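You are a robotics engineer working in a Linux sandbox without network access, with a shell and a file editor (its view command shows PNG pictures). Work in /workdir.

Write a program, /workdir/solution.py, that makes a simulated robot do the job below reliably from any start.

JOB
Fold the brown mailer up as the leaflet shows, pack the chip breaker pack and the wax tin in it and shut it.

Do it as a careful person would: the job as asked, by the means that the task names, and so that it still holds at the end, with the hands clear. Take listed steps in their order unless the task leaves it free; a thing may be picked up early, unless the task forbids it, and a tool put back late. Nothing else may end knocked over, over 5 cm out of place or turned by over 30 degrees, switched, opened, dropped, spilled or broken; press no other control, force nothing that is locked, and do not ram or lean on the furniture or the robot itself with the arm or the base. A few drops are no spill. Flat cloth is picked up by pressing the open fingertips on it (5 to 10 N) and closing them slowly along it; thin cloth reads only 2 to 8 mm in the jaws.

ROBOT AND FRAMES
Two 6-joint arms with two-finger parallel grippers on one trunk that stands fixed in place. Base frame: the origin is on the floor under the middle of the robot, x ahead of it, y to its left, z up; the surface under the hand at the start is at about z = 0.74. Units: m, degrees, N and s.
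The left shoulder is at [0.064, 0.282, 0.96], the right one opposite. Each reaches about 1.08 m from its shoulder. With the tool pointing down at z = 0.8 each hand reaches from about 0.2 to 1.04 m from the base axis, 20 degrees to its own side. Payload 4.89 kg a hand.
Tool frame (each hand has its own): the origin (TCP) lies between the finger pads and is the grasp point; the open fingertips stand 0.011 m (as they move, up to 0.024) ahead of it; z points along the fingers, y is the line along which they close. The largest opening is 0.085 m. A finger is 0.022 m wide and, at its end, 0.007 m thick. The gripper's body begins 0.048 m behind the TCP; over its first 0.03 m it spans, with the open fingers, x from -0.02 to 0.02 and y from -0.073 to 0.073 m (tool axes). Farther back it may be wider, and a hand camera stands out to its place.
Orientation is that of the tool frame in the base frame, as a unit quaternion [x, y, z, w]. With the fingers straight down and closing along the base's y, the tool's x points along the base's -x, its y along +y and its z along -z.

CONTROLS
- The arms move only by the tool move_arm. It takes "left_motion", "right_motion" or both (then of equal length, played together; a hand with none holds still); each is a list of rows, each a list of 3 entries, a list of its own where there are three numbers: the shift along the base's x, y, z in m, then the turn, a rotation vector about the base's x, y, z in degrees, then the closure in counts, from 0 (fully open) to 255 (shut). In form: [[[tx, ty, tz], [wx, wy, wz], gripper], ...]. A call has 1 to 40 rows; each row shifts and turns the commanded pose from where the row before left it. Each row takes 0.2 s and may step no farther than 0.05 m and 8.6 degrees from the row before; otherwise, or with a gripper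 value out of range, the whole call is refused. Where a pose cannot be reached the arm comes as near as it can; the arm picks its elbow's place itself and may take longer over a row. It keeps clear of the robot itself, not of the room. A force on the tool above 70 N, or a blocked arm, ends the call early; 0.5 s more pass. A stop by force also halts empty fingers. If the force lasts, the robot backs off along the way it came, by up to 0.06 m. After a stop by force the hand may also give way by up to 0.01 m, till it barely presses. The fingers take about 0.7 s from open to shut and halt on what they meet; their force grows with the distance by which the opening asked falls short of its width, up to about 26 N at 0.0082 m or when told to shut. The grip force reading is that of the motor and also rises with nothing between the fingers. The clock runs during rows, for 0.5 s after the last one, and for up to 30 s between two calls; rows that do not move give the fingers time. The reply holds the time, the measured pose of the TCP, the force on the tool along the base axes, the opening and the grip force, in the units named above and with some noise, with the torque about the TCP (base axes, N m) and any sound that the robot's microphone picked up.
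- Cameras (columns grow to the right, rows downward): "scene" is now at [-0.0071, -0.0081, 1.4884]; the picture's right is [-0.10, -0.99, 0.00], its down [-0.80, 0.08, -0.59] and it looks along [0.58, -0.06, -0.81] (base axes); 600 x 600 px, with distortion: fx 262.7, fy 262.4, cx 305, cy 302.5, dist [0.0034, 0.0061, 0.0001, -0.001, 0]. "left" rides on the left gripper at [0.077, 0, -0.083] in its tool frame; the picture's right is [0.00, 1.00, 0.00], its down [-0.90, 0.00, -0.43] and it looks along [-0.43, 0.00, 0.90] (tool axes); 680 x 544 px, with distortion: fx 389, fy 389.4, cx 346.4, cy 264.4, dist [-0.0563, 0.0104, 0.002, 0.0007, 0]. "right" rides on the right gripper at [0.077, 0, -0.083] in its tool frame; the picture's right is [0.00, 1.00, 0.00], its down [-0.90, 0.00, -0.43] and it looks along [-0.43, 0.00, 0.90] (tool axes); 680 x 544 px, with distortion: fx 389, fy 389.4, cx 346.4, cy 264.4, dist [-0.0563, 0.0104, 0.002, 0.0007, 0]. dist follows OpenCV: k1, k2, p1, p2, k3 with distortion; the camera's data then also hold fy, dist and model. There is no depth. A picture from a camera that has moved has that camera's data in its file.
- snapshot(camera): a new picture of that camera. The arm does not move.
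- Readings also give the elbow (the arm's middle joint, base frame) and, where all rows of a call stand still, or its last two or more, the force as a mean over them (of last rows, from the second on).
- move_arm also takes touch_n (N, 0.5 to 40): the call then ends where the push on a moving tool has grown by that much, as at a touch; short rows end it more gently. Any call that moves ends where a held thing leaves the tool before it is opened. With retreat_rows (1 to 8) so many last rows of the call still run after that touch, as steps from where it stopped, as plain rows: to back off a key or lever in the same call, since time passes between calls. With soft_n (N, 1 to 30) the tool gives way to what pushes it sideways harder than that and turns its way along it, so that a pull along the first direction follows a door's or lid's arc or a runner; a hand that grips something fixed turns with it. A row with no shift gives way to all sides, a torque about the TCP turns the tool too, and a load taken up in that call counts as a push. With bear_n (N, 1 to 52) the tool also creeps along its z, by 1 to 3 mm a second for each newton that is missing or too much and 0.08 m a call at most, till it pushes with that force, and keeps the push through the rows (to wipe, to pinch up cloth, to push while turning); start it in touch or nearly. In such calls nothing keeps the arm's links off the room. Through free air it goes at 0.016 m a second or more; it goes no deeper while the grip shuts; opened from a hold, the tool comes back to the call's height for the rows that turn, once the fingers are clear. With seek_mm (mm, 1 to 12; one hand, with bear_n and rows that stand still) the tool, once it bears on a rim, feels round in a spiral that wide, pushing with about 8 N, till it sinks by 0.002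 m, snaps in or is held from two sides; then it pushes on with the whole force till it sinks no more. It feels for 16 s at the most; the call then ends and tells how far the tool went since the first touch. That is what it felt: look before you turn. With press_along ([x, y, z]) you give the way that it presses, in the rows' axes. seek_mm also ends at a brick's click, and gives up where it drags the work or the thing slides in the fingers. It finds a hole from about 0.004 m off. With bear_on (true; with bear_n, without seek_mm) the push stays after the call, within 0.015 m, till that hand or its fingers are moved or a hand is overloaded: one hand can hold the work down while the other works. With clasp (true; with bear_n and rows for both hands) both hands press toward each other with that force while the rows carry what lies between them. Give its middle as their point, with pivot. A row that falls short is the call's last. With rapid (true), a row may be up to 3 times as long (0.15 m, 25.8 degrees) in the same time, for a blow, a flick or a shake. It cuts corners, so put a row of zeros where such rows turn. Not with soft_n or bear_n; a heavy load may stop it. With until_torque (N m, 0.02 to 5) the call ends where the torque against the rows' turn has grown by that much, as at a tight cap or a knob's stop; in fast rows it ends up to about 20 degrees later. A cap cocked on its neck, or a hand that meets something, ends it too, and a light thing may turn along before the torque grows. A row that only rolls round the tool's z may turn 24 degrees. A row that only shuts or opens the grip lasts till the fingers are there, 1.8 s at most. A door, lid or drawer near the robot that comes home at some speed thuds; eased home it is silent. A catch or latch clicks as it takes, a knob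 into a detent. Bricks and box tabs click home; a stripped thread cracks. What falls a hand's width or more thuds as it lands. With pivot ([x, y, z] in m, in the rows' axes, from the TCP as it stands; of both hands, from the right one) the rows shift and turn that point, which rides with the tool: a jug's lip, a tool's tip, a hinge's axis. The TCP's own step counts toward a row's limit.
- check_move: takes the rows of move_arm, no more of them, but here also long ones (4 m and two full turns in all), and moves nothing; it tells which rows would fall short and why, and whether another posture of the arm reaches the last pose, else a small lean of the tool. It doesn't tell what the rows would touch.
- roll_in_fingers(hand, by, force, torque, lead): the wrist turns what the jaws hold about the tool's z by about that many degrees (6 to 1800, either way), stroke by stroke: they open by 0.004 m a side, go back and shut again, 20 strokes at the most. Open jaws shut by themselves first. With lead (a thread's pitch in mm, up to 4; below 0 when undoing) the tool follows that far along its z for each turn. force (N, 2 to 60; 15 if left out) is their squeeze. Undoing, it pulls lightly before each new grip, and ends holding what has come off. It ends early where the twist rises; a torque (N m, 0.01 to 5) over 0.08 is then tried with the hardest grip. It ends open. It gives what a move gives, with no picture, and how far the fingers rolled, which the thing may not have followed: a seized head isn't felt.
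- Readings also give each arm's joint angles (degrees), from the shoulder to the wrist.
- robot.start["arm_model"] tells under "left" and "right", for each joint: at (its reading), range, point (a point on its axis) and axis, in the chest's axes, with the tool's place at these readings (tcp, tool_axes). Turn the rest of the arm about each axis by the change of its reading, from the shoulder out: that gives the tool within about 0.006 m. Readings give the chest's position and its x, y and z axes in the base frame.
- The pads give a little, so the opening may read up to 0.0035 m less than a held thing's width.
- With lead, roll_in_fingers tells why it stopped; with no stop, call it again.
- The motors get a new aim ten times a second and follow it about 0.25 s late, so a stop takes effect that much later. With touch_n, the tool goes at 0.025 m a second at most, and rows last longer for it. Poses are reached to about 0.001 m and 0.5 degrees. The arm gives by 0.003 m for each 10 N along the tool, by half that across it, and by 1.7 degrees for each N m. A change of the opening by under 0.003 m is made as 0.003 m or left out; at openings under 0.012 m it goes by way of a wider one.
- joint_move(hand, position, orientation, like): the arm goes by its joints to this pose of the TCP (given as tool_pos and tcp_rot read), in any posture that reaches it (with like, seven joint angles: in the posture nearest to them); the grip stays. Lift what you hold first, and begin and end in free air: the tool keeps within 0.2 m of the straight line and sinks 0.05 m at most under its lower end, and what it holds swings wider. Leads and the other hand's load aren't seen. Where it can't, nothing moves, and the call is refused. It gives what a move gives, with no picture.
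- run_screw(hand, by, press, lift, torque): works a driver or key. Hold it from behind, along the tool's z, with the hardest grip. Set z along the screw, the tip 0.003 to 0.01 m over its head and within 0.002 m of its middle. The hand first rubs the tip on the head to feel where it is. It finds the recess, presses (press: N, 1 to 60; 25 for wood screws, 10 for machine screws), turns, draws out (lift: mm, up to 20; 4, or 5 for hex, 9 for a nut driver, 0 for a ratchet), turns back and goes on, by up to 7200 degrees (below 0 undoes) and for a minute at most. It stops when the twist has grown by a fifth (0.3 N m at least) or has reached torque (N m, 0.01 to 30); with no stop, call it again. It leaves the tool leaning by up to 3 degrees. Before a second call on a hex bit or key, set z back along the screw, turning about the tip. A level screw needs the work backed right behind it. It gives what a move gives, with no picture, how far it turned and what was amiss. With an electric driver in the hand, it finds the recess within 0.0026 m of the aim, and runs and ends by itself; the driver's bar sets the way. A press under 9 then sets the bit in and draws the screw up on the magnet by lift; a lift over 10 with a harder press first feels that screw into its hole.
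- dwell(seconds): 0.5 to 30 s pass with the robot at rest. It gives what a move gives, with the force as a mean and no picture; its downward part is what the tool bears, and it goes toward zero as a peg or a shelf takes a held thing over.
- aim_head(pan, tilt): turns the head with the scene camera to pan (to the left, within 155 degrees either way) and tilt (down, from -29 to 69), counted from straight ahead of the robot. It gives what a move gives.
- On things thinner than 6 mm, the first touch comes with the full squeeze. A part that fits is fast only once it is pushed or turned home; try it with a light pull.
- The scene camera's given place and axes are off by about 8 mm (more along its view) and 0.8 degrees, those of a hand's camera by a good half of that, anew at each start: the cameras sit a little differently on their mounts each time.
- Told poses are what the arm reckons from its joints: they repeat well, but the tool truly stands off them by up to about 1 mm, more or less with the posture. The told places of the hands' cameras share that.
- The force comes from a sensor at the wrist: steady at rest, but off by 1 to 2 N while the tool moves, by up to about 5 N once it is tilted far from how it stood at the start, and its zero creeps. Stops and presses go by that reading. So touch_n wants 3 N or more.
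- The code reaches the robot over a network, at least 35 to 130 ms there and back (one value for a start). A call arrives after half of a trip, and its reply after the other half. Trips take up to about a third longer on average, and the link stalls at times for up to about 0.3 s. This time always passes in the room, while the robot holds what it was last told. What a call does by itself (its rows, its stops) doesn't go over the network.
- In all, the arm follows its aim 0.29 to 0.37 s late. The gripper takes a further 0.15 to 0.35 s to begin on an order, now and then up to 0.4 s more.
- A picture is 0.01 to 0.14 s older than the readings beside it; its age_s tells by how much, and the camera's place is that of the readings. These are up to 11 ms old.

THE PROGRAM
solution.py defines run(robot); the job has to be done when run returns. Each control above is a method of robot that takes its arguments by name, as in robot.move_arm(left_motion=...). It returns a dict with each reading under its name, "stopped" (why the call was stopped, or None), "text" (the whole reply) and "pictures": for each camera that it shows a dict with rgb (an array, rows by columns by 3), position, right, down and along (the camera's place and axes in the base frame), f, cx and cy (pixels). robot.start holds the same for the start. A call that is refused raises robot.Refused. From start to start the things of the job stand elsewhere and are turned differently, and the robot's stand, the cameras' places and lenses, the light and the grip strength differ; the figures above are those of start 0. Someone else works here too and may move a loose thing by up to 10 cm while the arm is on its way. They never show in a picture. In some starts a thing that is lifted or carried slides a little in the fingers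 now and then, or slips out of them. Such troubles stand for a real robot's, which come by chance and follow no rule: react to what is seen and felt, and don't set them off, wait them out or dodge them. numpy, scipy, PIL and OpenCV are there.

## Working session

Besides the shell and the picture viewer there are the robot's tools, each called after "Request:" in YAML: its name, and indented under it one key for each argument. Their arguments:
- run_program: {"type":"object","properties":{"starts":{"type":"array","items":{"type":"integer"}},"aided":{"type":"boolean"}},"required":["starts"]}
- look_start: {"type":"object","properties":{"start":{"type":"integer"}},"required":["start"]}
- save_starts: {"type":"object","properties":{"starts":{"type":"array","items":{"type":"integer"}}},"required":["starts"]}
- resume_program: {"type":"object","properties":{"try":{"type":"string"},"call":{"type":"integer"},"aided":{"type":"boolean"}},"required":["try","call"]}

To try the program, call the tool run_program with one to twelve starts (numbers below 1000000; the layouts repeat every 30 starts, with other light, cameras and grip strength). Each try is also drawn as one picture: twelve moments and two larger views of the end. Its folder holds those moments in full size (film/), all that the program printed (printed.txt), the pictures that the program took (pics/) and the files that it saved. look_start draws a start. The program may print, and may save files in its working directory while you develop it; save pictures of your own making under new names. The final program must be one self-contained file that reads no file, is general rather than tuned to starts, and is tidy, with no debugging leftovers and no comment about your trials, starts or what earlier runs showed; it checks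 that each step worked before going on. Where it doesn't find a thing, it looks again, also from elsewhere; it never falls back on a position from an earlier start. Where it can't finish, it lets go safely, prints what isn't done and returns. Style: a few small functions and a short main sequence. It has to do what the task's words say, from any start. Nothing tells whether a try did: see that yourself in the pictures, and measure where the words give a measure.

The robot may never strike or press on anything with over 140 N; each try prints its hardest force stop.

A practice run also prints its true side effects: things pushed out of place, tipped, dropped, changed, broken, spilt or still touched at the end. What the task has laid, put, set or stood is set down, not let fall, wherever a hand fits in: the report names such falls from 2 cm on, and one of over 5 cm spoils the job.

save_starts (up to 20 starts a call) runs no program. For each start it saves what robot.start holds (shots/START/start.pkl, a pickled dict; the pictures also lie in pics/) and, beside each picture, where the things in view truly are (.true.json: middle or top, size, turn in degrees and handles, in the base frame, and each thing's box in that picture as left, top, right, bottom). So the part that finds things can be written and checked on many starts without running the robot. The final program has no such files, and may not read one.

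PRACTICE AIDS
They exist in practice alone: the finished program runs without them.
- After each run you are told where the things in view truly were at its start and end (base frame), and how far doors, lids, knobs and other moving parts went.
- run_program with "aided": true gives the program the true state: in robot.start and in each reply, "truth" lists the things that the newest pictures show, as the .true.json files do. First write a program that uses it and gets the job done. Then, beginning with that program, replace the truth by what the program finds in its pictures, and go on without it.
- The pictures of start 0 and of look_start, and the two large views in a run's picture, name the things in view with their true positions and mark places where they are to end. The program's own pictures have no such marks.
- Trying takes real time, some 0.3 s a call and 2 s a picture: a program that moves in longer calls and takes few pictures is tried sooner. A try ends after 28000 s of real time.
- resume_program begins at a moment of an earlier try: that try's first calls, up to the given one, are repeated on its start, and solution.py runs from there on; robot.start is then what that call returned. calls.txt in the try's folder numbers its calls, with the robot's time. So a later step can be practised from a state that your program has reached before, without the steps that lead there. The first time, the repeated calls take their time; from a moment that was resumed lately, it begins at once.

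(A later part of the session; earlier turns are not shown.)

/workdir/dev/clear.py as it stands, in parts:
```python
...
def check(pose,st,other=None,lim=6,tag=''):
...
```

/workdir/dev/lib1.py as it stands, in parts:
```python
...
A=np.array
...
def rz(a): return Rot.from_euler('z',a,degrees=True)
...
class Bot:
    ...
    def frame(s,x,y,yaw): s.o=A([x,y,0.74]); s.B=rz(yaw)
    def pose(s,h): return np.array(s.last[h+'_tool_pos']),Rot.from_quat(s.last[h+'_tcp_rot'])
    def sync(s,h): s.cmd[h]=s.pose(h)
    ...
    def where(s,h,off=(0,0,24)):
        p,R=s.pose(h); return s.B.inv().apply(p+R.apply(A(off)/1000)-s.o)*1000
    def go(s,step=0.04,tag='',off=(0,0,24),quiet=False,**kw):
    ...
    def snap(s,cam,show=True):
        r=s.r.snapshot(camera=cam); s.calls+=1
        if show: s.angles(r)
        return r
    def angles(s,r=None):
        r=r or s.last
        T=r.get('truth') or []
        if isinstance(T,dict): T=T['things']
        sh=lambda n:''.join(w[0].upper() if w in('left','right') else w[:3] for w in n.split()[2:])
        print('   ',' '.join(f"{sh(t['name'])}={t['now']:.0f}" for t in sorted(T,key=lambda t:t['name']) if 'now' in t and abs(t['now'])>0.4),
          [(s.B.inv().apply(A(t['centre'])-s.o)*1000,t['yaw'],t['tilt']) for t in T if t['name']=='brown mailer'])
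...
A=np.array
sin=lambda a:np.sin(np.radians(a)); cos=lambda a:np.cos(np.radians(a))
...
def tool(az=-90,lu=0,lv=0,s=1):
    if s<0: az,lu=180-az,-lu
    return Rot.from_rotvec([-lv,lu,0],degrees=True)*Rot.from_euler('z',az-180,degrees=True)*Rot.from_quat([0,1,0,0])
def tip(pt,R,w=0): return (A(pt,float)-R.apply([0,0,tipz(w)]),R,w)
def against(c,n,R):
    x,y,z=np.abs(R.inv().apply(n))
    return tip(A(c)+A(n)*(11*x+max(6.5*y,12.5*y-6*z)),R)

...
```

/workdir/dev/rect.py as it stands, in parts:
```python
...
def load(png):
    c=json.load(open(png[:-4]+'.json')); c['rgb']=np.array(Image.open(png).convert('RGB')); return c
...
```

View /workdir/start0/pics/000_scene.png

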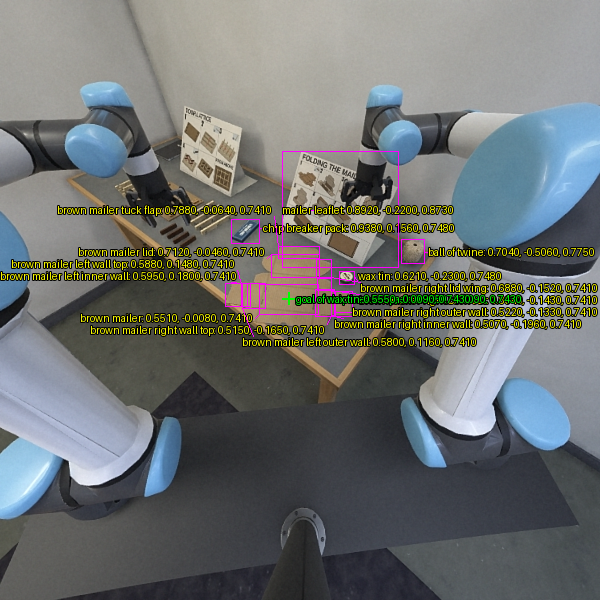

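```bash
cd /workdir; ls v; ls runs/009_start1 runs/010_start1 runs/013_start1; cat runs/009_start1/log.txt | head -60; echo; cat runs/013_start1/log.txt | head -60; cat solution.py | tail -20
```

```text
a.png
b.png
scenes0.png
scenes1.png
scenes2.png
runs/009_start1:
calls.txt
film
film.png
log.txt
pics
printed.txt
solution.py

runs/010_start1:
calls.txt
film
film.png
log.txt
pics
printed.txt
solution.py

runs/013_start1:
calls.txt
film
film.png
log.txt
pics
printed.txt
solution.py
     [(array([0., 0., 1.]), -88.0, 0)]
#4 hold l at [29.9 20.4  3.7] err [-2.1  0.4  8.1] F [-7.5 -5.3 20.5] op 0.0  
3 4 2
#7 pre r at [  30.1 -112.1    0.1] err [ 0.  -2.   0.1] F [ 0.6 -5.1  0.5] op 0.0  
      L [30.4 20.9  3.7] [-5.8 -3.9 20.1]
#8 arc r at [  30.2 -111.6    3. ] err [ 0.  -1.6 -1. ] F [ 3.1 -5.8 -1. ] op 0.0  
    frowal=3 [(array([1., 1., 1.]), -88.0, 0)]
      L [30.7 21.2  3.6] [-4.1 -2.5 20.3]
    frowal=1 [(array([1., 1., 1.]), -88.0, 0)]
      L [30.7 21.2  3.6] [-4.2 -2.7 20.4]
3 10 2
#12 pre r at [  29.6 -111.8   -0.1] err [-0.4 -2.6  0. ] F [-0.1 -8.5  1.3] op 0.0  
      L [30.9 21.4  3.6] [-3.7 -1.8 20. ]
#13 arc r at [  30.3 -110.7    8.3] err [ 0.3 -2.4 -1.8] F [-0.4 -6.4 -2. ] op 0.0  
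    frowal=9 [(array([1., 1., 1.]), -88.0, 0)]
      L [31.  21.7  3.6] [-2.9 -1.3 20. ]
     [(array([1., 1., 1.]), -88.0, 0)]
      L [31.1 21.7  3.6] [-3.9 -1.1 20.2]
4 16 2
#17 pre r at [  29.8 -111.4   -0.2] err [-0.2 -3.2 -0.1] F [-0.7 -8.7  1.6] op 0.0  
      L [31.1 21.7  3.6] [-2.9 -1.6 19.9]
#18 arc r at [  30.3 -109.3   14.4] err [ 0.2 -3.3 -1.6] F [ 1.5 -7.3 -2.4] op 0.0  
    frowal=13 [(array([1.1, 2. , 1. ]), -88.0, 0)]
      L [31.2 22.4  3.5] [-3.1  0.4 19.7]
     [(array([1.1, 2. , 1. ]), -88.0, 0)]
      L [31.2 22.4  3.5] [-2.4  0.6 19.2]
4 30 3
#22 pre r at [  29.5 -110.4   -0.1] err [-0.5 -3.3  0. ] F [-0.1 -8.7  1.3] op 0.0  
      L [31.2 22.4  3.5] [-2.2  0.1 19.3]
#23 arc r at [  29.8 -103.3   28.3] err [-0.3 -3.9 -0.9] F [ -0.4 -10.2  -0.3] op 0.0  
    frowal=27 [(array([1.1, 2. , 1. ]), -88.0, 0)]
      L [31.4 22.9  3.6] [-1.1  1.7 19.4]
    frowal=7 [(array([1.1, 2. , 1. ]), -88.0, 0)]
      L [31.4 22.9  3.5] [-2.   1.4 19.7]

frame [401.9 -19.1] -87.8
     [(array([-0.1,  0.1,  1. ]), -88.0, 0)]
frame [401.7 -19. ] -88.0
#5 hold l at [15.4 30.   6. ] err [0.2 0.  5. ] F [-1.9 -4.7 14.8] op 0.0  
     [(array([-0. ,  0.3,  1. ]), -88.0, 0)]
   seat -1.5 [ 0.7 -3.1  0.1]
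   seat -3.5 [ 0.7 -5.1  0.5]
   seat -4.7 [ 0.2 -7.5  1.7]
   seat -5.2 [ 0.2 -7.6  1.3]
   seat -5.7 [ 2.  -8.2  1.8]
#12 lift r at [ 34.5 -69.8  49.7] err [-0.5 -0.3 -0.3] F [-0.2 -1.1  0.2] op 0.0  
    frowal=9 Routwal=1 [(array([0.1, 4.3, 1. ]), -87.0, 0)]
#13 over r at [ 34.6 -24.9  40.9] err [-0.5  0.3 -0.2] F [-0.  -0.1  0. ] op 0.0  
    frowal=9 Routwal=1 [(array([0.1, 4.3, 1. ]), -87.0, 0)]
#15 off r at [ 60.  -95.8 110.4] err [-0.1 -0.7  0.4] F [ 0.6 -0.1 -0.1] op 0.0  
    frowal=9 Routwal=1 [(array([0.1, 4.3, 1. ]), -87.0, 0)]
== back 16
frame [405. -19.] -87.6
#19 hold l at [25.5 -5.2  5.4] err [ 0.3 -0.1  4.8] F [-0.9 -3.9 12.9] op 0.0  
    frowal=9 Routwal=1 [(array([0., 0., 1.]), -87.0, 0)]
   seat -1.5 [ 2.3  3.2 -0.3]
   seat -2.6 [3.1 4.8 0. ]
   seat -3.1 [ 3.1  4.9 -0.3]
   seat -3.6 [ 3.1  6.9 -0.2]
#25 lift r at [106.7 189.1  70.7] err [-0.3 -0.1  0.6] F [ 0.4 -0.2  0. ] op 0.0  
    bacwal=0 frowal=9 lid=-1 Routwal=1 [(array([0., 0., 1.]), -87.0, 0)]
#26 lift r at [107.3 142.2 124.8] err [-0.3 -0.1  1.1] F [-0.2 -0.7 -0.2] op 0.0  
    bacwal=0 frowal=9 lid=-1 Routwal=1 [(array([0., 0., 1.]), -87.0, 0)]
#27 lift r at [106.8  75.1 140. ] err [-1.   0.3  0.8] F [-0.  -0.2 -0.3] op 0.0  
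    bacwal=0 frowal=9 lid=-1 Routwal=1 [(array([0., 0., 1.]), -87.0, 0)]
#29 off r at [107.5 164.7 170.4] err [-0.3 -0.1  1.2] F [ 0.2 -0.5 -0.5] op 0.0  
    bacwal=0 frowal=9 lid=-1 Routwal=1 [(array([0., 0., 1.]), -87.0, 0)]
== over 30
frame [404.8 -18.8] -87.3
#33 hold l at [-150.2  -15.6    5.3] err [-0.3 -0.6  7.8] F [ 0.  -6.3 28.7] op 0.0  
    frowal=9 lid=-1 [(array([0.2, 0.2, 2. ]), -87.0, 0)]
#34 90 r at [ 19.6  34.8 204.3] err [-0.4  0.2  1.4] F [ 0.7  0.2 -0.6] op 0.0  
    frowal=9 lid=-1 Routwal=1 [(array([0.2, 0.2, 2. ]), -87.0, 0)]
#35 over r at [  20.2 -105.7  125. ] err [0.2 0.1 1.1] F [0.1 0.2 0.1] op 0.0  
    frowal=9 lid=-1 Routwal=0 [(array([0.2, 0.2, 2. ]), -87.0, 0)]
    frowal=9 lid=-1 Routwal=0 [(array([0.2, 0.2, 2. ]), -87.0, 0)]
#37 off r at [199.9 -38.7 232. ] err [-0.1  1.2  2. ] F [-0.2  0.6 -0.4] op 0.0  
    frowal=9 lid=-1 [(array([0.2, 0.2, 2. ]), -87.0, 0)]
    frowal=9 Routwal=0 [(array([0.2, 0.2, 2. ]), -87.0, 0)]
== ears 39
frame [405.  -18.8] -87.5
#42 pinch l at [-49.3 -54.3  31. ] err [ 0.7 -0.4  0. ] F [-0.1 -2.   0.2] op 0.0  
    frowal=9 Routwal=0 [(array([ 0.2, -0. ,  2. ]), -87.0, 0)]
frame [405.  -18.8] -87.5
#44 be r at [68.6 28.9 33.9] err [-0.   0.7  2. ] F [ 0.4  0.4 -0.1] op 0.0  
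    frowal=9 Routwal=0 [(array([ 0.2, -0. ,  2. ]), -87.0, 0)]
#46 off r at [133.   -4.2  89. ] err [-0.2  1.3  1.4] F [ 0.3  1.2 -0.1] op 0.0  
    frowal=9 Routwal=0 [(array([ 0.2, -0. ,  2. ]), -87.0, 0)]
#48 fe r at [ 70.6 -21.4  30. ] err [0.2 0.2 1.3] F [ 0.6 -0.  -0.1] op 0.0  
    frowal=9 Routwal=0 [(array([ 0.2, -0. ,  2. ]), -87.0, 0)]
#50 off r at [132.6 -20.3  99.9] err [-1.   1.7  1.3] F [ 0.7 -0.  -0.7] op 0.0  
    frowal=9 Routwal=0 [(array([ 0.2, -0. ,  2. ]), -87.0, 0)]
    frowal=9 Routwal=0 [(array([ 0.2, -0. ,  2. ]), -87.0, 0)]
frame [405.  -18.8] -87.5
#55 pinch r at [ 48.8 -52.3  31.6] err [-1.2  1.7  0.6] F [ 0.4  0.2 -0.3] op 0.0  
def unpinch(b,s):
    p=cur(b,s); mv(b,s,[sh(p,(0,0,3))]+[sh(p,(0,0,3),35)]*4+[sh(p,(30*s,0,70),35)])
def ears(b,s):
    locate(b); pinch_front(b,-s); locate(b)
    fe=lambda a:ear_pose(s,-1,a,88,38,tool(-90,15,-5,s))
    be=lambda a:ear_pose(s,1,a,81,np.interp(a,[0,40,80],[43,45,38]),tool(-90,np.interp(a,[30,100],[52,15]),np.interp(a,[0,60],[0,-12]),s))
    mv(b,s,[sh(be(-15),(70*s,0,60)),sh(be(-15),(40*s,0,0)),be(-15)])
    mv(b,s,[be(a) for a in range(-10,156,8)],tag='be'); dwell(b,8)
    mv(b,s,[be(a) for a in range(140,70,-15)]+[sh(be(75),(15*s,-10,0)),sh(be(75),(15*s,-30,55))],tag='off')
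    mv(b,s,[sh(fe(-15),(0,0,55)),fe(-15)])
    mv(b,s,[fe(a) for a in range(-10,156,8)],tag='fe'); dwell(b,8)
    mv(b,s,[fe(a) for a in range(140,70,-15)]+[sh(fe(75),(15*s,0,0)),sh(fe(75),(15*s,0,70))],tag='off')
    b.snap(HN[s])
    unpinch(b,-s)
@logged
def run(robot):
    b=Bot(robot); locate(b)
    mv(b,1,park(1),park(-1)); b.snap('scene')
    front_wall(b); print('== back',b.calls); back_wall(b); print('== over',b.calls); back_over(b); b.snap('scene'); print('== ears',b.calls)
    ears(b,1); ears(b,-1); mv(b,1,park(1),park(-1)); b.snap('scene')
```

```bash
cd /workdir; python3 - <<'E'
import json
t=json.load(open('shots/1/pics/000_scene.true.json'))
t=t if isinstance(t,list) else t['things']
for x in t[:14]: print(x)
E
cat > dev/h2.py <<'E'
from_steps=1
HN={1:'right',-1:'left'}
UP=A([0,0,1.])
def W(b,pose):
    p,R,w=pose; return (b.o+b.B.apply(p/1000),b.B*R,int(round(np.clip(255*(1-w/85),0,255))))
def mv(b,s,poses,other=None,**kw):
    L=lambda P:[W(b,p) for p in (P if isinstance(P,list) else [P])]
    d={HN[s]:L(poses)}
    if other is not None: d[HN[-s]]=L(other)
    kw.setdefault('quiet','tag' not in kw)
    b.go(**d,**kw)
    for h in d:
        e=np.linalg.norm(b.pose(h)[0]-b.cmd[h][0])*1000
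        if e>4 and np.linalg.norm(b.last[h+'_wrist_force'])<6: print('  SHORT',h,e,b.calls)
    if 'tag' in kw: b.angles()
def cur(b,s):
    p,R=b.cmd[HN[s]]; return (b.B.inv().apply(p-b.o)*1000,b.B.inv()*R,85*(1-b.grip[HN[s]]/255))
def meas(b,s):
    p,R=b.pose(HN[s]); return (b.B.inv().apply(p-b.o)*1000,b.B.inv()*R,b.last[HN[s]+'_opening']*1000)
def sh(pose,d,w=None): return (pose[0]+A(d),pose[1],pose[2] if w is None else w)
Z0={1:np.zeros(3),-1:np.zeros(3)}
def F(b,s): return b.B.inv().apply(A(b.last[HN[s]+'_wrist_force'])-Z0[s])
def zero(b,s): Z0[s]=A(b.last[HN[s]+'_wrist_force']); b.sync(HN[s])
def dwell(b,t): b.last=b.r.dwell(seconds=t); b.calls+=1
def locate(b):
    T={t['name']:t for t in b.last['truth']}; m=T['brown mailer']
    loc={'front wall':(0,-54),'back wall':(0,54),'left outer wall':(-98.3,0),'right outer wall':(98.3,0)}
    P=[((0,0),m['centre'][:2])]+[(v,T['brown mailer '+k]['pivot'][:2]) for k,v in loc.items() if 'brown mailer '+k in T]
    a=A([p[0] for p in P])/1000; c=A([p[1] for p in P]); a0=a-a.mean(0); c0=c-c.mean(0)
    y0=np.radians(m['yaw']); w=0.005
    yaw=np.arctan2((a0[:,0]*c0[:,1]-a0[:,1]*c0[:,0]).sum()+w*np.sin(y0),(a0*c0).sum()+w*np.cos(y0))
    R=rz(np.degrees(yaw)); o=c.mean(0)-R.apply([*a.mean(0),0])[:2]
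    b.frame(*o,np.degrees(yaw)); print('frame',o*1000,round(np.degrees(yaw),1),len(P))
def lean_on(b,s,n,want,first,k=3,tol=1,tag=''):
    "go along -n until the force along n is want"
    n=A(n,float); d=first; tot=0
    for i in range(8):
        mv(b,s,sh(cur(b,s),-n*d),step=0.004); f=F(b,s)@n; tot+=d
        if f>want-tol: break
        d=np.clip((want-f)/k,0.5,max(2.5,want/6))
    print('   lean',tag,i+1,round(tot,1),F(b,s),b.where(HN[s]))
    return f
def press(b,s,pose,n=30):
    mv(b,s,sh(pose,(0,0,8))); zero(b,s); lean_on(b,s,UP,n,8+n/3.3,tol=4,tag='hold')
def up(b,s,dz):
    p=cur(b,s); mv(b,s,[sh(p,(0,0,14)),sh(p,(0,0,dz))])
def park(s): return tip((200*s,-40,230),tool(-90,15,0,s))
E
cat > dev/e1.py <<'E'
def try_lift(b,s,pt,n,R,axis_n,rad,N,ang,down=0,stepdeg=2,tag=''):
    n=A(n,float); m=A(axis_n,float)
    e=against((*pt,0),n,R); e=tip(A((*pt,0))+11*n,R)
    mv(b,s,[sh(e,8*n+25*UP),sh(e,8*n+4*UP)]); zero(b,s)
    lean_on(b,s,UP,4,5.5,tag='table')
    z=meas(b,s)[0][2]-e[0][2]
    mv(b,s,sh(cur(b,s),UP*(F(b,s)[2]/3.3+0.3)))
    lean_on(b,s,n,N,8+N/4,k=2.5,tol=0.7,tag='seat')
    p=cur(b,s)
    if down: mv(b,s,sh(p,-down*UP)); print('   down',F(b,s),b.where(HN[s]))
    path=[sh(p,-m*rad*(1-cos(a))+UP*rad*sin(a)) for a in np.arange(stepdeg,ang+.1,stepdeg)]
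    mv(b,s,path); print(tag,'N',N,'down',down,'=>',F(b,s),b.where(HN[s]),end=''); b.angles()
    mv(b,s,[sh(path[-1],12*n),sh(path[-1],(0,0,0))][0],step=0.01)
@logged
def run(robot):
    b=Bot(robot); locate(b)
    mv(b,1,park(1),park(-1)); b.snap('scene'); locate(b)
    H=against((35,0,3),(0,0,1),tool(-90,-35,-10)); mv(b,-1,sh(H,(0,0,60))); press(b,-1,H); locate(b)
    n=(.34,.94,0)
    for N,down in ((4,0),(7,0),(10,0),(4,2),(7,2)):
        try_lift(b,1,(102,205.5),n,tool(-110),(0,1,0),151,N,12,down,1,'back')
    mv(b,1,park(1)); up(b,-1,30); b.snap('scene'); locate(b)
    H=against((-30,0,3),(0,0,1),tool(-90,-35,0)); mv(b,-1,sh(H,(0,0,30))); press(b,-1,H); locate(b)
    for N,down in ((3,0),(5,0),(8,0),(5,2)):
        try_lift(b,1,(220.5,0),(1,0,0),tool(0),(1,0,0),122,N,12,down,1,'side')
    mv(b,1,park(1)); up(b,-1,30); b.snap('scene'); locate(b)
    H=against((15,25,3),(0,0,1),tool(-90,-30,15)); mv(b,-1,sh(H,(0,0,30))); press(b,-1,H); locate(b)
    for N,down,ang in ((9,0,12),(12,0,12),(9,2,12),(10,2,39)):
        try_lift(b,1,(32,-112.5),(0,-1,0),tool(-90),(0,-1,0),58.5,N,ang,down,3,'front')
    mv(b,1,park(1)); up(b,-1,30); b.snap('scene')
E
cat > dev/mk.sh <<'E'
#!/bin/bash
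cd /workdir; cat dev/lib1.py dev/h2.py "$@" > solution.py; python3 -m py_compile solution.py && echo ok
E
chmod +x dev/mk.sh; tail -12 dev/lib1.py | head -3; dev/mk.sh dev/e1.py
```

```text
{'name': 'brown mailer', 'centre': [0.402, -0.019, 0.741], 'size': [0.196, 0.108, 0.003], 'yaw': -88.0, 'tilt': 0, 'foot_top_z': [0.74, 0.743], 'box': [276, 317, 340, 350]}
{'name': 'chip breaker pack', 'centre': [0.592, 0.2, 0.748], 'size': [0.135, 0.055, 0.016], 'yaw': -13.0, 'tilt': 0, 'foot_top_z': [0.74, 0.756], 'box': [231, 269, 259, 303]}
{'name': 'brown mailer inside', 'top': [0.406, -0.019, 0.743], 'size': [0.152, 0.081], 'yaw': -88.0}
{'name': 'wax tin', 'centre': [0.635, -0.208, 0.748], 'size': [0.054, 0.054, 0.017], 'yaw': 15.0, 'tilt': 0, 'foot_top_z': [0.74, 0.757], 'box': [351, 269, 365, 283]}
{'name': 'brown mailer left lid wing', 'centre': [0.564, 0.096, 0.741], 'handles': [[0.574, 0.117, 0.741]], 'moves': 'turns', 'axis': [1.0, 0.04, 0.0], 'pivot': [0.562, 0.074, 0.741], 'now': 0.0, 'shut_open': [90.0, 0.0], 'box': [267, 283, 281, 304]}
{'name': 'brown mailer left back ear', 'centre': [0.48, 0.103, 0.741], 'handles': [[0.475, 0.121, 0.741]], 'moves': 'turns', 'axis': [1.0, 0.04, 0.0], 'pivot': [0.483, 0.079, 0.741], 'now': 0.0, 'shut_open': [90.0, 0.0], 'box': [263, 305, 278, 318]}
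{'name': 'brown mailer left wall top', 'centre': [0.396, 0.142, 0.741], 'moves': 'turns', 'axis': [1.0, 0.04, 0.0], 'pivot': [0.396, 0.138, 0.741], 'now': 0.0, 'shut_open': [90.0, 0.0], 'box': [255, 320, 259, 349]}
{'name': 'brown mailer left inner wall', 'centre': [0.395, 0.174, 0.741], 'handles': [[0.394, 0.195, 0.741]], 'moves': 'turns', 'axis': [1.0, 0.04, 0.0], 'pivot': [0.396, 0.145, 0.741], 'now': 0.0, 'shut_open': [90.0, 0.0], 'box': [235, 320, 257, 349]}
{'name': 'brown mailer left outer wall', 'centre': [0.397, 0.109, 0.741], 'moves': 'turns', 'axis': [1.0, 0.04, 0.0], 'pivot': [0.398, 0.079, 0.741], 'now': -0.0, 'shut_open': [90.0, 0.0], 'box': [256, 318, 277, 350]}
{'name': 'brown mailer lid', 'centre': [0.567, -0.013, 0.741], 'moves': 'turns', 'axis': [0.04, -1.0, 0.0], 'pivot': [0.515, -0.015, 0.741], 'now': -0.0, 'shut_open': [90.0, 0.0], 'box': [280, 279, 331, 304]}
{'name': 'brown mailer back wall', 'centre': [0.486, -0.016, 0.741], 'moves': 'turns', 'axis': [0.04, -1.0, 0.0], 'pivot': [0.456, -0.017, 0.741], 'now': -0.0, 'shut_open': [90.0, 0.0], 'box': [278, 303, 335, 318]}
{'name': 'mailer leaflet', 'centre': [0.806, -0.058, 0.873], 'size': [0.42, 0.193, 0.265], 'yaw': -89.0, 'tilt': 0, 'foot_top_z': [0.74, 1.005], 'box': [256, 175, 379, 263]}
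{'name': 'brown mailer tuck flap', 'centre': [0.645, -0.01, 0.741], 'handles': [[0.663, -0.009, 0.741]], 'moves': 'turns', 'axis': [0.04, -1.0, 0.0], 'pivot': [0.619, -0.011, 0.741], 'now': -0.0, 'shut_open': [90.0, 0.0], 'box': [282, 269, 327, 281]}
{'name': 'brown mailer right lid wing', 'centre': [0.572, -0.121, 0.741], 'handles': [[0.583, -0.141, 0.741]], 'moves': 'turns', 'axis': [-1.0, -0.04, 0.0], 'pivot': [0.569, -0.1, 0.741], 'now': 0.0, 'shut_open': [90.0, 0.0], 'box': [328, 281, 343, 302]}
    p=cur(b,s); mv(b,s,[sh(p,(0,0,12)),sh(p,(0,0,dz))])
def park(s): return tip((200*s,-40,230),tool(-90,15,0,s))
def seat(b,s,pose,n,want):
ok
```

Request:
run_program:
  starts: [1]
  aided: true

```text
start 1: the program ran to its end; ended at 163 s after 123 calls; force stops 0; side effects: none; picture: runs/014_start1/film.png
truly, at the start (base frame, m): brown mailer middle [0.402, -0.019, 0.741], turned -88.0 degrees; chip breaker pack middle [0.592, 0.2, 0.748], turned -13.0 degrees; brown mailer inside top [0.406, -0.019, 0.743], turned -88.0 degrees; wax tin middle [0.635, -0.208, 0.748], turned 15.0 degrees; brown mailer left lid wing middle [0.564, 0.096, 0.741], turned to 0.0 degrees (shut 90.0, open 0.0); brown mailer left back ear middle [0.48, 0.103, 0.741], turned to 0.0 degrees (shut 90.0, open 0.0); brown mailer left wall top middle [0.396, 0.142, 0.741], turned to 0.0 degrees (shut 90.0, open 0.0); brown mailer left inner wall middle [0.395, 0.174, 0.741], turned to 0.0 degrees (shut 90.0, open 0.0); brown mailer left outer wall middle [0.397, 0.109, 0.741], turned to -0.0 degrees (shut 90.0, open 0.0); brown mailer lid middle [0.567, -0.013, 0.741], turned to -0.0 degrees (shut 90.0, open 0.0); brown mailer back wall middle [0.486, -0.016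, 0.741], turned to -0.0 degrees (shut 90.0, open 0.0); mailer leaflet middle [0.806, -0.058, 0.873], turned -89.0 degrees; brown mailer tuck flap middle [0.645, -0.01, 0.741], turned to -0.0 degrees (shut 90.0, open 0.0); brown mailer right lid wing middle [0.572, -0.121, 0.741], turned to 0.0 degrees (shut 90.0, open 0.0); ball of twine middle [0.855, -0.36, 0.775], turned -90.0 degrees; brown mailer left front ear middle [0.315, 0.097, 0.741], turned to -0.0 degrees (shut 90.0, open 0.0)
truly, at the end (base frame, m): brown mailer middle [0.405, -0.019, 0.742], turned -87.0 degrees; chip breaker pack middle [0.592, 0.2, 0.748], turned -13.0 degrees; brown mailer inside top [0.409, -0.019, 0.743], turned -87.0 degrees; wax tin middle [0.635, -0.208, 0.748], turned 15.0 degrees; brown mailer back wall middle [0.488, -0.015, 0.741], turned to 0.0 degrees (shut 90.0, open 0.0); brown mailer front wall middle [0.323, -0.023, 0.749], turned to 14.0 degrees (shut 90.0, open 0.0); brown mailer right back ear middle [0.492, -0.134, 0.742], turned to 0.0 degrees (shut 90.0, open 0.0); brown mailer right outer wall middle [0.411, -0.147, 0.742], turned to 0.3 degrees (shut 90.0, open 0.0); brown mailer left back ear middle [0.482, 0.103, 0.742], turned to 0.1 degrees (shut 90.0, open 0.0); brown mailer left outer wall middle [0.399, 0.109, 0.742], turned to 0.1 degrees (shut 90.0, open 0.0); brown mailer lid middle [0.57, -0.011, 0.742], turned to 0.1 degrees (shut 90.0, open 0.0); brown mailer right front ear middle [0.329, -0.141, 0.748], turned to 0.0 degrees (shut 90.0, open 0.0); brown mailer right wall top middle [0.412, -0.18, 0.742], turned to 0.1 degrees (shut 90.0, open 0.0); brown mailer left front ear middle [0.318, 0.096, 0.748], turned to 0.0 degrees (shut 90.0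, open 0.0); brown mailer left wall top middle [0.398, 0.142, 0.742], turned to -0.0 degrees (shut 90.0, open 0.0); brown mailer right lid wing middle [0.576, -0.12, 0.742], turned to 0.8 degrees (shut 90.0, open 0.0)
truly, parts that move: brown mailer left lid wing turns from 90 (shut) to 0 (open) degrees: 0 at the start, 0 to 0 on the way, -0 at the end; brown mailer left back ear turns from 90 (shut) to 0 (open) degrees: 0 at the start, 0 to 0.1 on the way, 0.1 at the end; brown mailer left wall top turns from 90 (shut) to 0 (open) degrees: 0 at the start, 0 to 0 on the way, -0 at the end; brown mailer left inner wall turns from 90 (shut) to 0 (open) degrees: 0 at the start, 0 to 0 on the way, -0 at the end; brown mailer left outer wall turns from 90 (shut) to 0 (open) degrees: -0 at the start, -0 to 0.1 on the way, 0.1 at the end; brown mailer lid turns from 90 (shut) to 0 (open) degrees: -0 at the start, -0.6 to 7.1 on the way, 0.1 at the end; brown mailer back wall turns from 90 (shut) to 0 (open) degrees: -0 at the start, -0 to 7.9 on the way, 0 at the end; brown mailer tuck flap turns from 90 (shut) to 0 (open) degrees: -0 at the start, -0.1 to -0 on the way, -0 at the end
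```

```bash
cd /workdir; cat $(ls -d runs/* | tail -1)/log.txt
```

```text
frame [401.9 -19.1] -87.8 3
     [(array([-0.1,  0.1,  1. ]), -88.0, 0)]
frame [401.7 -19. ] -88.0 4
   lean hold 2 22.1 [-1.4 -2.4 28.6] [34.5  0.   5.3]
frame [402. -19.] -87.8 5
   lean table 2 6.0 [ 0.9 -0.   3.2] [108.  223.1  -0.2]
   lean seat 1 9.0 [1.2 8.5 1.3] [105.7 216.3  -0.1]
back N 4 down 0 => [ 3.   7.5 -0.3] [105.5 213.3  30.8]    bacwal=7 lid=6 Rlidwin=5 [(array([0., 0., 1.]), -88.0, 0)]
   lean table 2 6.0 [ 0.1 -0.4  3.8] [107.6 223.7  -0.2]
   lean seat 1 9.8 [1.2 7.4 1.7] [105.4 216.6  -0.1]
back N 7 down 0 => [ 2.9  6.  -0.5] [105.3 213.3  30.8]    bacwal=8 lid=6 Rlidwin=5 [(array([0., 0., 1.]), -88.0, 0)]
   lean table 1 5.5 [ 0.7 -0.9  4.2] [108.  223.7  -0.1]
   lean seat 1 10.5 [2.5 9.4 0.7] [105.4 216.6  -0.2]
back N 10 down 0 => [3.5 8.9 0. ] [105.3 213.   31.2]    bacwal=8 lid=7 Rlidwin=5 [(array([0., 0., 1.]), -88.0, 0)]
   lean table 2 6.1 [0.7 0.2 4.5] [108.2 223.8  -0.2]
   lean seat 2 9.5 [ 3.1  4.5 -0.4] [105.7 216.6   0.2]
   down [3.7 4.  3. ] [105.7 216.6  -0.1]
back N 4 down 2 => [ 3.4  5.6 -0.8] [105.4 212.8  31.6]    bacwal=8 lid=6 Rlidwin=4 [(array([0., 0., 1.]), -88.0, 0)]
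   lean table 2 6.0 [-1.3  0.2  3.4] [107.4 223.3  -0.2]
   lean seat 1 9.8 [2.1 8.1 1.2] [105.5 216.4   0.1]
   down [4.1 6.8 6. ] [105.5 216.4   0. ]
back N 7 down 2 => [ 3.3  9.  -0.1] [105.3 212.8  30.7]    bacwal=7 lid=7 Rlidwin=6 [(array([0., 0., 1.]), -88.0, 0)]
    lid=1 [(array([0., 0., 1.]), -88.0, 0)]
frame [401.8 -19. ] -87.9 5
   lean hold 2 21.1 [-0.8 -4.4 28.4] [-29.6   0.2   4.2]
frame [402. -19.] -87.8 5
   lean table 1 5.5 [-0.3 -0.9  3.1] [239.7   0.6   0. ]
   lean seat 1 8.8 [ 3.6  0.5 -0.6] [232.    0.6   0.6]
side N 3 down 0 => [ 1.8  0.  -0.8] [229.1   0.7  25.8]    Rinnwal=5 Routwal=7 Rwaltop=6 [(array([0., 0., 1.]), -88.0, 0)]
   lean table 1 5.5 [ 0.2 -0.1  3.8] [239.9   1.   -0.1]
   lean seat 1 9.2 [ 6.9 -1.8  0.3] [231.8   0.2  -0.2]
side N 5 down 0 => [ 3.3 -2.1 -0.5] [228.5   0.6  25. ]    Rinnwal=6 Routwal=6 Rwaltop=7 [(array([0., 0., 1.]), -88.0, 0)]
   lean table 1 5.5 [ 0.8 -0.9  6. ] [238.9   0.9  -0.1]
   lean seat 1 10.0 [7.5 0.  0.2] [231.8   0.    0.3]
side N 8 down 0 => [ 6.  -0.   0.6] [228.3   0.7  25.8]    Rinnwal=7 Routwal=5 Rwaltop=8 [(array([0., 0., 1.]), -88.0, 0)]
   lean table 1 5.5 [ 0.1 -0.9  4.1] [240.4   0.6  -0.1]
   lean seat 2 10.3 [ 6.6  0.3 -1.1] [231.7   0.4   0.3]
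   down [ 7.3 -1.   5.1] [231.8   0.4  -0.2]
side N 5 down 2 => [ 4.  -0.4 -0.4] [228.4   0.5  25.7]    Rinnwal=6 Routwal=6 Rwaltop=6 [(array([0., 0., 1.]), -88.0, 0)]
     [(array([0., 0., 2.]), -88.0, 0)]
frame [402.2 -18.6] -87.9 5
   lean hold 2 21.7 [-3.6 -7.2 26.8] [14.4 25.7  5.9]
frame [402.2 -18.6] -87.9 5
   lean table 2 6.2 [0.8 0.2 5.7] [  31.9 -132.     0. ]
   lean seat 3 13.4 [-0.1 -8.3  1.4] [  31.8 -121.5    0.1]
front N 9 down 0 => [ 1.6 -7.  -2.5] [  32.3 -120.3   11. ]    frowal=10 Rlidwin=1 [(array([0.5, 2.8, 2. ]), -88.0, 0)]
   lean table 2 6.0 [1.  0.5 5.7] [  31.7 -131.2    0. ]
   lean seat 3 15.1 [  0.5 -12.3   2. ] [  32.3 -120.1    0. ]
front N 12 down 0 => [  1.1 -10.7  -2.2] [  32.5 -118.9   10.7]    frowal=10 Rlidwin=1 [(array([0.5, 3.8, 2. ]), -88.0, 0)]
   lean table 1 5.5 [ 0.6 -0.7  4. ] [  31.8 -131.8   -0.2]
   lean seat 4 15.4 [ -1.3 -11.1   1.6] [  32.2 -119.9    0.3]
   down [ -0.3 -12.1   6.8] [  32.2 -119.9    0. ]
front N 9 down 2 => [ 1.7 -9.3 -2.9] [  32.7 -118.5   10.7]    frowal=10 Rlidwin=1 [(array([0.5, 3.8, 2. ]), -87.0, 0)]
   lean table 1 5.5 [0.6 0.3 4.8] [  31.8 -131.1   -0.1]
   lean seat 3 15.5 [ -0.1 -10.9   1.6] [  32.2 -119.6    0.3]
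   down [  0.9 -12.4   7. ] [  32.2 -119.6    0.1]
front N 10 down 2 => [  1.8 -11.5   2.9] [  32.3 -106.9   37.1]    frowal=39 Rlidwin=1 [(array([0.5, 3.8, 1. ]), -87.0, 0)]
    frowal=14 Rlidwin=1 [(array([0.5, 2.8, 2. ]), -87.0, 0)]
```

```bash
cd /workdir
cat > dev/p2.py <<'E'
UP=A([0,0,1.])
def rot(axis,a): return Rot.from_rotvec(A(axis,float)*a,degrees=True)
def ear_pose(s,f,a,wall,r,R):
    upv=A([0,f*cos(wall),sin(wall)]); inw=A([0,-f*sin(wall),cos(wall)]); U=A([s,0,0])
    d=U*cos(a)+inw*sin(a); n=U*sin(a)-inw*cos(a)
    return against(A([95*s,54*f,1.5])+26*upv+r*d+1.5*n,n,R)
def fe(s,a): return ear_pose(s,-1,a,83,38,tool(-90,15,-5,s))
def be(s,a): return ear_pose(s,1,a,83,np.interp(a,[0,40,80],[43,45,38]),tool(-90,np.interp(a,[30,100],[52,15]),np.interp(a,[0,60],[0,-12]),s))
def side_point(s,outer,roll,r):
    d=lambda a:A([s*cos(a),0,sin(a)])
    n=d(outer+roll-90)
    return A([98.3*s,0,1.5])+59.1*d(outer)+6.7*d(outer+roll/2)+r*d(outer+roll)+1.5*n,n
def side_push(s,roll): 
    c,n=side_point(s,90,roll,44); return against(c,n,tool(0,np.interp(roll,[15,60],[0,15]),0,s))
def straddle(s,c,w,lean):
    "inner fingertip's inner edge at c"
    R=tool(-90,lean,0,s); return tip(A(c)+w/2*A([s*cos(lean),0,-sin(lean)]),R,w)
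def roll_pose(s,roll):
    c,n=side_point(s,90,roll,np.interp(roll,[90,150],[41,33])); lean=np.interp(roll,[95,135],[15,0])
    return straddle(s,c,min(55,(100.8-c[0]*s)/cos(lean)),lean)
def hold_base(s): return against((22*s,-8,3),UP,tool(-90,22,0,s))
def front_face(a):
    n=A([0,-sin(a),-cos(a)])
    return against(A([32,-54-48*cos(a),1.5+48*sin(a)])+1.5*n,n,tool(-90,np.interp(a,[90,137],[0,15])))
def top(a):
    l=np.interp(a,[47,90],[0,11]); r=np.interp(a,[70,100],[157,142])
    c=A([20,54+59*cos(a)+r*cos(a+l),1.5+59*sin(a)+r*sin(a+l)-np.interp(a,[70,100],[14,0])]); t=max(90,a+14); n=A((0,sin(t),-cos(t)))
    return against(c+1.5*n,n,tool(-90,10))
E
cat > dev/t2.py <<'E'
import sys; sys.path.insert(0,'dev')
from clear import *; from poses import *
exec(open('dev/p2.py').read())
n=A((.34,.94,0))
H=against((35,0,3),UP,tool(-90,-35,-10))
for a in (0,20,40,50,60,70,85):
    c=A([102,54+151.5*cos(a),151.5*sin(min(a,65))])+11*n
    lean=np.interp(a,[20,60],[0,30])
    st={'front':81,'back':max(a-6,0),'lid':min(a,10)}
    check(tip(c,rot((0,1,0),lean)*tool(-110)),st,H,tag=f'back{a}')
check(H,st,tag='H')
H=hold_base(-1); st0={'front':81,'back':81,'lid':3}
check(H,dict(st0,feL=95,beL=95,outL=90,topL=90,inL=90),tag='H')
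for a in (-10,30,60,90,120,160):
    check(be(1,a),dict(st0,beR=a),H,tag=f'be{a}')
for a in (-10,30,60,90,120,160):
    check(fe(1,a),dict(st0,beR=95,feR=a),H,tag=f'fe{a}')
st0.update(feR=90,beR=90,outR=90)
for r in (15,40,70,105): check(side_push(1,r),dict(st0,topR=r/2,inR=r/2),H,tag=f'push{r}')
for r in (60,90,110,130,150,165,180): p=roll_pose(1,r); check(p,dict(st0,topR=r/2,inR=r/2),H,tag=f'roll{r} w{p[2]:.0f} {p[0].round()}')
E
python3 dev/t2.py
```

```text
back0 pad+/wingR:-1 back+/lid:4 back+/wingR:3 pad-/wingR:-1 back-/wingR:3
back20 pad+/wingR:-1 back+/lid:2 back+/wingR:1 pad-/wingR:-1 back-/wingR:4
back40 pad+/wingR:-1 back+/lid:4 back+/wingR:4 pad-/wingR:-1 back-/wingR:4
back50 pad+/wingR:-1 back+/lid:6 back+/wingR:6 pad-/wingR:-1 back-/wingR:3
back60 pad+/wingR:-0 pad-/wingR:-1 back-/wingR:3
back70 pad+/wingR:-0 back+/wingR:3 pad-/wingR:-1 back-/wingR:-1
back85 pad+/wingR:-1 back+/wingR:1 pad-/wingR:-1 back-/wingR:-1
H pad+/base:1 back+/base:1 pad-/base:4
H pad+/base:0 back+/base:3 knuckle+/feL:-1 knuckle+/beL:3 knuckle+/outL:-1 knuckle+/topL:-1 knuckle+/inL:-1 pad-/base:3
be-10 pad+/beR:-1 back+/beR:-1 pad-/beR:-1 back-/beR:-1
be30 pad+/beR:1 back+/beR:-1 pad-/beR:3
be60 pad+/beR:2 back+/beR:-0
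be90 pad+/beR:4 back+/beR:0
be120 pad+/beR:3 back+/beR:1
be160 pad+/beR:1 back+/beR:2 pad-/beR:3
fe-10 pad+/feR:-1 back+/feR:-1 pad-/feR:-1 back-/feR:-1
fe30 pad+/feR:2 back+/feR:-1 pad-/feR:5
fe60 pad+/feR:3 back+/feR:0
fe90 pad+/feR:4 back+/feR:0
fe120 pad+/feR:4 back+/feR:1
fe160 pad+/feR:2 back+/feR:1 pad-/feR:4
push15 pad+/inR:0 back+/inR:2 pad-/inR:0 back-/inR:2
push40 pad+/inR:0 back+/inR:4 pad-/inR:0 back-/inR:4
push70 pad+/inR:0 back+/inR:6 pad-/inR:0 back-/inR:6
push105 pad+/inR:0 back+/inR:5 pad-/inR:0 back-/inR:5
roll60 w42 [ 86.   0. 104.] pad+/inR:-1 back+/inR:3
roll90 w50 [82.  0. 81.] pad+/inR:0 pad-/feR:6 pad-/beR:6 pad-/outR:1 pad-/topR:3
roll110 w45 [82.  0. 71.] pad+/inR:1 pad-/feR:5 pad-/beR:5 pad-/outR:2 pad-/topR:4
roll130 w37 [83.  0. 64.] pad+/inR:-0 knuckle+/HAND:24 pad-/feR:4 pad-/beR:4 pad-/outR:1 pad-/topR:1
roll150 w27 [87.  0. 58.] pad+/inR:-0 knuckle+/HAND:24 pad-/feR:4 pad-/beR:4 pad-/outR:1 pad-/topR:1
roll165 w19 [91.  0. 54.] pad+/inR:1 pad-/feR:5 pad-/beR:5 pad-/outR:1 pad-/topR:2
roll180 w11 [95.  0. 52.] pad+/feR:3 pad+/beR:3 pad+/topR:-0 pad+/inR:-0 pad-/feR:4 pad-/beR:4 pad-/outR:1 pad-/topR:1
```

```bash
cd /workdir; sed -i 's/def hold_base(s): .*/def hold_base(s): return against((14*s,-8,3),UP,tool(0,22,0,s))/' dev/p2.py; python3 dev/t2.py | tail -24 | grep -E "^H|HAND|roll"
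cat > dev/s2.py <<'E'
def seat(b,s,pt,n,R,N):
    n=A(n,float); e=tip(A((*pt,0))+11*n,R)
    mv(b,s,[sh(e,8*n+25*UP),sh(e,8*n+4*UP)]); zero(b,s)
    lean_on(b,s,UP,4,5.5,tag='table')
    mv(b,s,sh(cur(b,s),UP*(F(b,s)[2]/3.3+0.3)))
    lean_on(b,s,n,N,8+N/4,k=2.5,tol=0.7,tag='seat')
    return cur(b,s),meas(b,s)[0]-e[0]
def arc(p,m,rad,a): return sh(p,-A(m,float)*rad*(1-cos(a))+UP*rad*sin(min(a,65)))
def front_wall(b):
    locate(b)
    H=against((15,25,3),UP,tool(-90,-30,15)); R=tool(-90)
    mv(b,-1,sh(H,(0,0,60)),tip((32,-131,60),R)); press(b,-1,H)
    p,d=seat(b,1,(32,-112.5),(0,-1,0),R,9)
    mv(b,1,[arc(p,(0,-1,0),58.5,a) for a in range(3,67,3)],tag='lift')
    mv(b,1,[sh(front_face(a),(0,d[1]/2,np.interp(a,[70,90],[7,0]))) for a in range(77,139,4)],tag='over'); dwell(b,8)
    mv(b,1,[front_face(a) for a in (120,100)]+[tip((32,-95,50),R),tip((60,-95,110),R)],step=0.01,tag='off')
    up(b,-1,20)
def back_wall(b):
    locate(b)
    H=against((35,0,3),UP,tool(-90,-35,-10)); n=A([.34,.94,0]); R=tool(-110)
    mv(b,-1,sh(H,(0,0,20)),[tip((110,0,110),R),tip((108,223,50),R)]); press(b,-1,H)
    p,d=seat(b,1,(102,205.5),n,R,6)
    t=p[0]+R.apply([0,0,24])
    path=[tip(arc((t,R,0),(0,1,0),151.5,a)[0],rot((0,1,0),np.interp(a,[20,60],[0,30]))*R) for a in range(2,89,2)]
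    mv(b,1,path[:30],tag='lift'); mv(b,1,path[30:],tag='lift'); dwell(b,3); p=cur(b,1)
    mv(b,1,[sh(p,(5,50,-10)),sh(p,(20,90,-5)),sh(p,(50,110,60))],step=0.01,tag='off')
    up(b,-1,130)
def back_over(b):
    locate(b)
    H=against((-150,-15,3),UP,tool(-90,-42,0))
    mv(b,-1,[sh(H,(0,0,130)),sh(H,(0,0,20))],[sh(top(36),(60,0,60)),sh(top(36),(0,5,40))])
    press(b,-1,H,25)
    mv(b,1,[top(a) for a in range(36,92,3)],tag='90')
    mv(b,1,[top(a) for a in range(92,138,3)],tag='over'); dwell(b,8); b.angles()
    mv(b,1,[top(a) for a in range(130,65,-10)]+[sh(top(70),(0,0,50)),park(1)],tag='off')
    up(b,-1,130)
def hold(b,s):
    H=hold_base(s); mv(b,s,[sh(H,(40*s,0,120)),sh(H,(5*s,0,60))],sh(park(-s),(0,0,-70))); press(b,s,H)
def unhold(b,s):
    H=hold_base(s); mv(b,s,[sh(cur(b,s),(0,0,14)),sh(H,(5*s,0,60)),sh(H,(40*s,0,120))])
def ears(b,s):
    locate(b)
    mv(b,s,[sh(be(s,-15),(70*s,0,60)),sh(be(s,-15),(40*s,0,0)),be(s,-15)])
    mv(b,s,[be(s,a) for a in range(-8,161,8)],tag='be'); dwell(b,8)
    mv(b,s,[be(s,a) for a in range(150,70,-15)]+[sh(be(s,75),(15*s,-10,0)),sh(be(s,75),(15*s,-30,55))],tag='off')
    mv(b,s,[sh(fe(s,-15),(0,0,55)),fe(s,-15)])
    mv(b,s,[fe(s,a) for a in range(-8,161,8)],tag='fe'); dwell(b,8)
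    mv(b,s,[fe(s,a) for a in range(150,70,-15)]+[sh(fe(s,75),(15*s,0,0)),sh(fe(s,75),(15*s,0,70))],tag='off')
def side_up(b,s):
    locate(b); n=A([s,0,0]); R=tool(0,0,0,s)
    mv(b,s,tip((235*s,0,70),R))
    p,d=seat(b,s,(220.5*s,0),n,R,5)
    mv(b,s,[arc(p,n,121,a) for a in range(2,83,2)],tag='lift')
    mv(b,s,[side_push(s,r) for r in range(15,106,6)],tag='roll'); dwell(b,3)
    mv(b,s,[side_push(s,r) for r in (85,65,45)]+[sh(side_push(s,45),(50*s,0,5)),sh(side_push(s,45),(100*s,0,5))],step=0.015,tag='off')
def side_lock(b,s):
    mv(b,s,straddle(s,(175*s,0,100),50,15))
    mv(b,s,[straddle(s,(150*s,0,90),50,15),straddle(s,(110*s,0,96),50,15),straddle(s,(80*s,0,95),50,15)],step=0.008,tag='sweep')
    for rs in ((60,70,80,90),(100,110,120,130),(135,140,145,150),(155,160,165,170),(175,180,180,180)):
        mv(b,s,[roll_pose(s,r) for r in rs],step=0.004,tag=f'roll{rs[-1]}')
    p=cur(b,s); mv(b,s,[sh(p,(0,0,0),0)]*5,tag='squeeze')
    mv(b,s,[sh(p,(0,0,0),30)]*5+[sh(p,(0,0,60),30)],tag='open')
E
cat > dev/r.py <<'E'
@logged
def run(robot):
    b=Bot(robot); locate(b)
    mv(b,1,park(1),park(-1)); b.snap('scene')
    front_wall(b); print('== back',b.calls); back_wall(b); print('== over',b.calls); back_over(b); b.snap('scene'); print('== ears',b.calls)
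    locate(b); hold(b,-1); ears(b,1); b.snap('right'); unhold(b,-1); print('== ears L',b.calls)
    mv(b,1,park(1),park(-1)); b.snap('scene')
    hold(b,1); ears(b,-1); print('== side L',b.calls); b.snap('left')
    side_up(b,-1); b.snap('left'); print('== lock L',b.calls); side_lock(b,-1); b.snap('left'); unhold(b,1)
    mv(b,1,park(1),park(-1)); b.snap('scene')
E
dev/mk.sh dev/p2.py dev/s2.py dev/r.py
```

```text
H pad+/base:0 back+/base:6 pad-/base:0 back-/base:6
roll60 w42 [ 86.   0. 104.] pad+/inR:-1 back+/inR:3
roll90 w50 [82.  0. 81.] pad+/inR:0 pad-/feR:6 pad-/beR:6 pad-/outR:1 pad-/topR:3
roll110 w45 [82.  0. 71.] pad+/inR:1 pad-/feR:5 pad-/beR:5 pad-/outR:2 pad-/topR:4
roll130 w37 [83.  0. 64.] pad+/inR:-0 knuckle+/HAND:24 pad-/feR:4 pad-/beR:4 pad-/outR:1 pad-/topR:1
roll150 w27 [87.  0. 58.] pad+/inR:-0 pad-/feR:4 pad-/beR:4 pad-/outR:1 pad-/topR:1
roll165 w19 [91.  0. 54.] pad+/inR:1 pad-/feR:5 pad-/beR:5 pad-/outR:1 pad-/topR:2
roll180 w11 [95.  0. 52.] pad+/feR:3 pad+/beR:3 pad+/topR:-0 pad+/inR:-0 pad-/feR:4 pad-/beR:4 pad-/outR:1 pad-/topR:1
ok
```

Request:
run_program:
  starts: [1]
  aided: true

```text
start 1: the program ran to its end; ended at 249 s after 96 calls; force stops 0; side effects: none; picture: runs/015_start1/film.png
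truly, at the start (base frame, m): brown mailer middle [0.402, -0.019, 0.741], turned -88.0 degrees; chip breaker pack middle [0.592, 0.2, 0.748], turned -13.0 degrees; brown mailer inside top [0.406, -0.019, 0.743], turned -88.0 degrees; wax tin middle [0.635, -0.208, 0.748], turned 15.0 degrees; brown mailer left lid wing middle [0.564, 0.096, 0.741], turned to 0.0 degrees (shut 90.0, open 0.0); brown mailer left back ear middle [0.48, 0.103, 0.741], turned to 0.0 degrees (shut 90.0, open 0.0); brown mailer left wall top middle [0.396, 0.142, 0.741], turned to 0.0 degrees (shut 90.0, open 0.0); brown mailer left inner wall middle [0.395, 0.174, 0.741], turned to 0.0 degrees (shut 90.0, open 0.0); brown mailer left outer wall middle [0.397, 0.109, 0.741], turned to -0.0 degrees (shut 90.0, open 0.0); brown mailer lid middle [0.567, -0.013, 0.741], turned to -0.0 degrees (shut 90.0, open 0.0); brown mailer back wall middle [0.486, -0.016, 0.741], turned to -0.0 degrees (shut 90.0, open 0.0); mailer leaflet middle [0.806, -0.058, 0.873], turned -89.0 degrees; brown mailer tuck flap middle [0.645, -0.01, 0.741], turned to -0.0 degrees (shut 90.0, open 0.0); brown mailer right lid wing middle [0.572, -0.121, 0.741], turned to 0.0 degrees (shut 90.0, open 0.0); ball of twine middle [0.855, -0.36, 0.775], turned -90.0 degrees; brown mailer left front ear middle [0.315, 0.097, 0.741], turned to -0.0 degrees (shut 90.0, open 0.0)
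truly, at the end (base frame, m): brown mailer middle [0.405, -0.019, 0.75], turned -88.0 degrees; chip breaker pack middle [0.592, 0.2, 0.748], turned -13.0 degrees; brown mailer inside top [0.41, -0.019, 0.751], turned -88.0 degrees; wax tin middle [0.635, -0.208, 0.748], turned 15.0 degrees; brown mailer left inner wall middle [0.398, 0.174, 0.751], turned to 0.1 degrees (shut 90.0, open 0.0); brown mailer right inner wall middle [0.413, -0.212, 0.75], turned to -0.0 degrees (shut 90.0, open 0.0); brown mailer left front ear middle [0.32, 0.097, 0.762], turned to 0.0 degrees (shut 90.0, open 0.0); brown mailer left wall top middle [0.399, 0.142, 0.75], turned to -0.0 degrees (shut 90.0, open 0.0); brown mailer right front ear middle [0.329, -0.141, 0.762], turned to 0.0 degrees (shut 90.0, open 0.0); brown mailer right wall top middle [0.412, -0.18, 0.75], turned to -0.0 degrees (shut 90.0, open 0.0); brown mailer left outer wall middle [0.401, 0.109, 0.75], turned to 0.7 degrees (shut 90.0, open 0.0); brown mailer right outer wall middle [0.41, -0.147, 0.75], turned to 0.1 degrees (shut 90.0, open 0.0); brown mailer left back ear middle [0.482, 0.103, 0.742], turned to 0.0 degrees (shut 90.0, open 0.0); brown mailer right back ear middle [0.491, -0.134, 0.742], turned to 0.0 degrees (shut 90.0, open 0.0); brown mailer front wall middle [0.323, -0.022, 0.762], turned to 0.1 degrees (shut 90.0, open 0.0); walnut brace middle [0.348, 0.407, 0.75], turned 2.0 degrees
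truly, parts that move: brown mailer left lid wing turns from 90 (shut) to 0 (open) degrees: 0 at the start, 0 to 0 on the way, 0 at the end; brown mailer left back ear turns from 90 (shut) to 0 (open) degrees: 0 at the start, 0 to 0 on the way, 0 at the end; brown mailer left wall top turns from 90 (shut) to 0 (open) degrees: 0 at the start, 0 to 0.2 on the way, -0 at the end; brown mailer left inner wall turns from 90 (shut) to 0 (open) degrees: 0 at the start, 0 to 0.2 on the way, 0.1 at the end; brown mailer left outer wall turns from 90 (shut) to 0 (open) degrees: -0 at the start, -0.1 to 0.8 on the way, 0.7 at the end; brown mailer lid turns from 90 (shut) to 0 (open) degrees: -0 at the start, -1.9 to -0 on the way, -1.1 at the end; brown mailer back wall turns from 90 (shut) to 0 (open) degrees: -0 at the start, -0 to 9.5 on the way, 9.3 at the end; brown mailer tuck flap turns from 90 (shut) to 0 (open) degrees: -0 at the start, -0 to -0 on the way, -0 at the end
```

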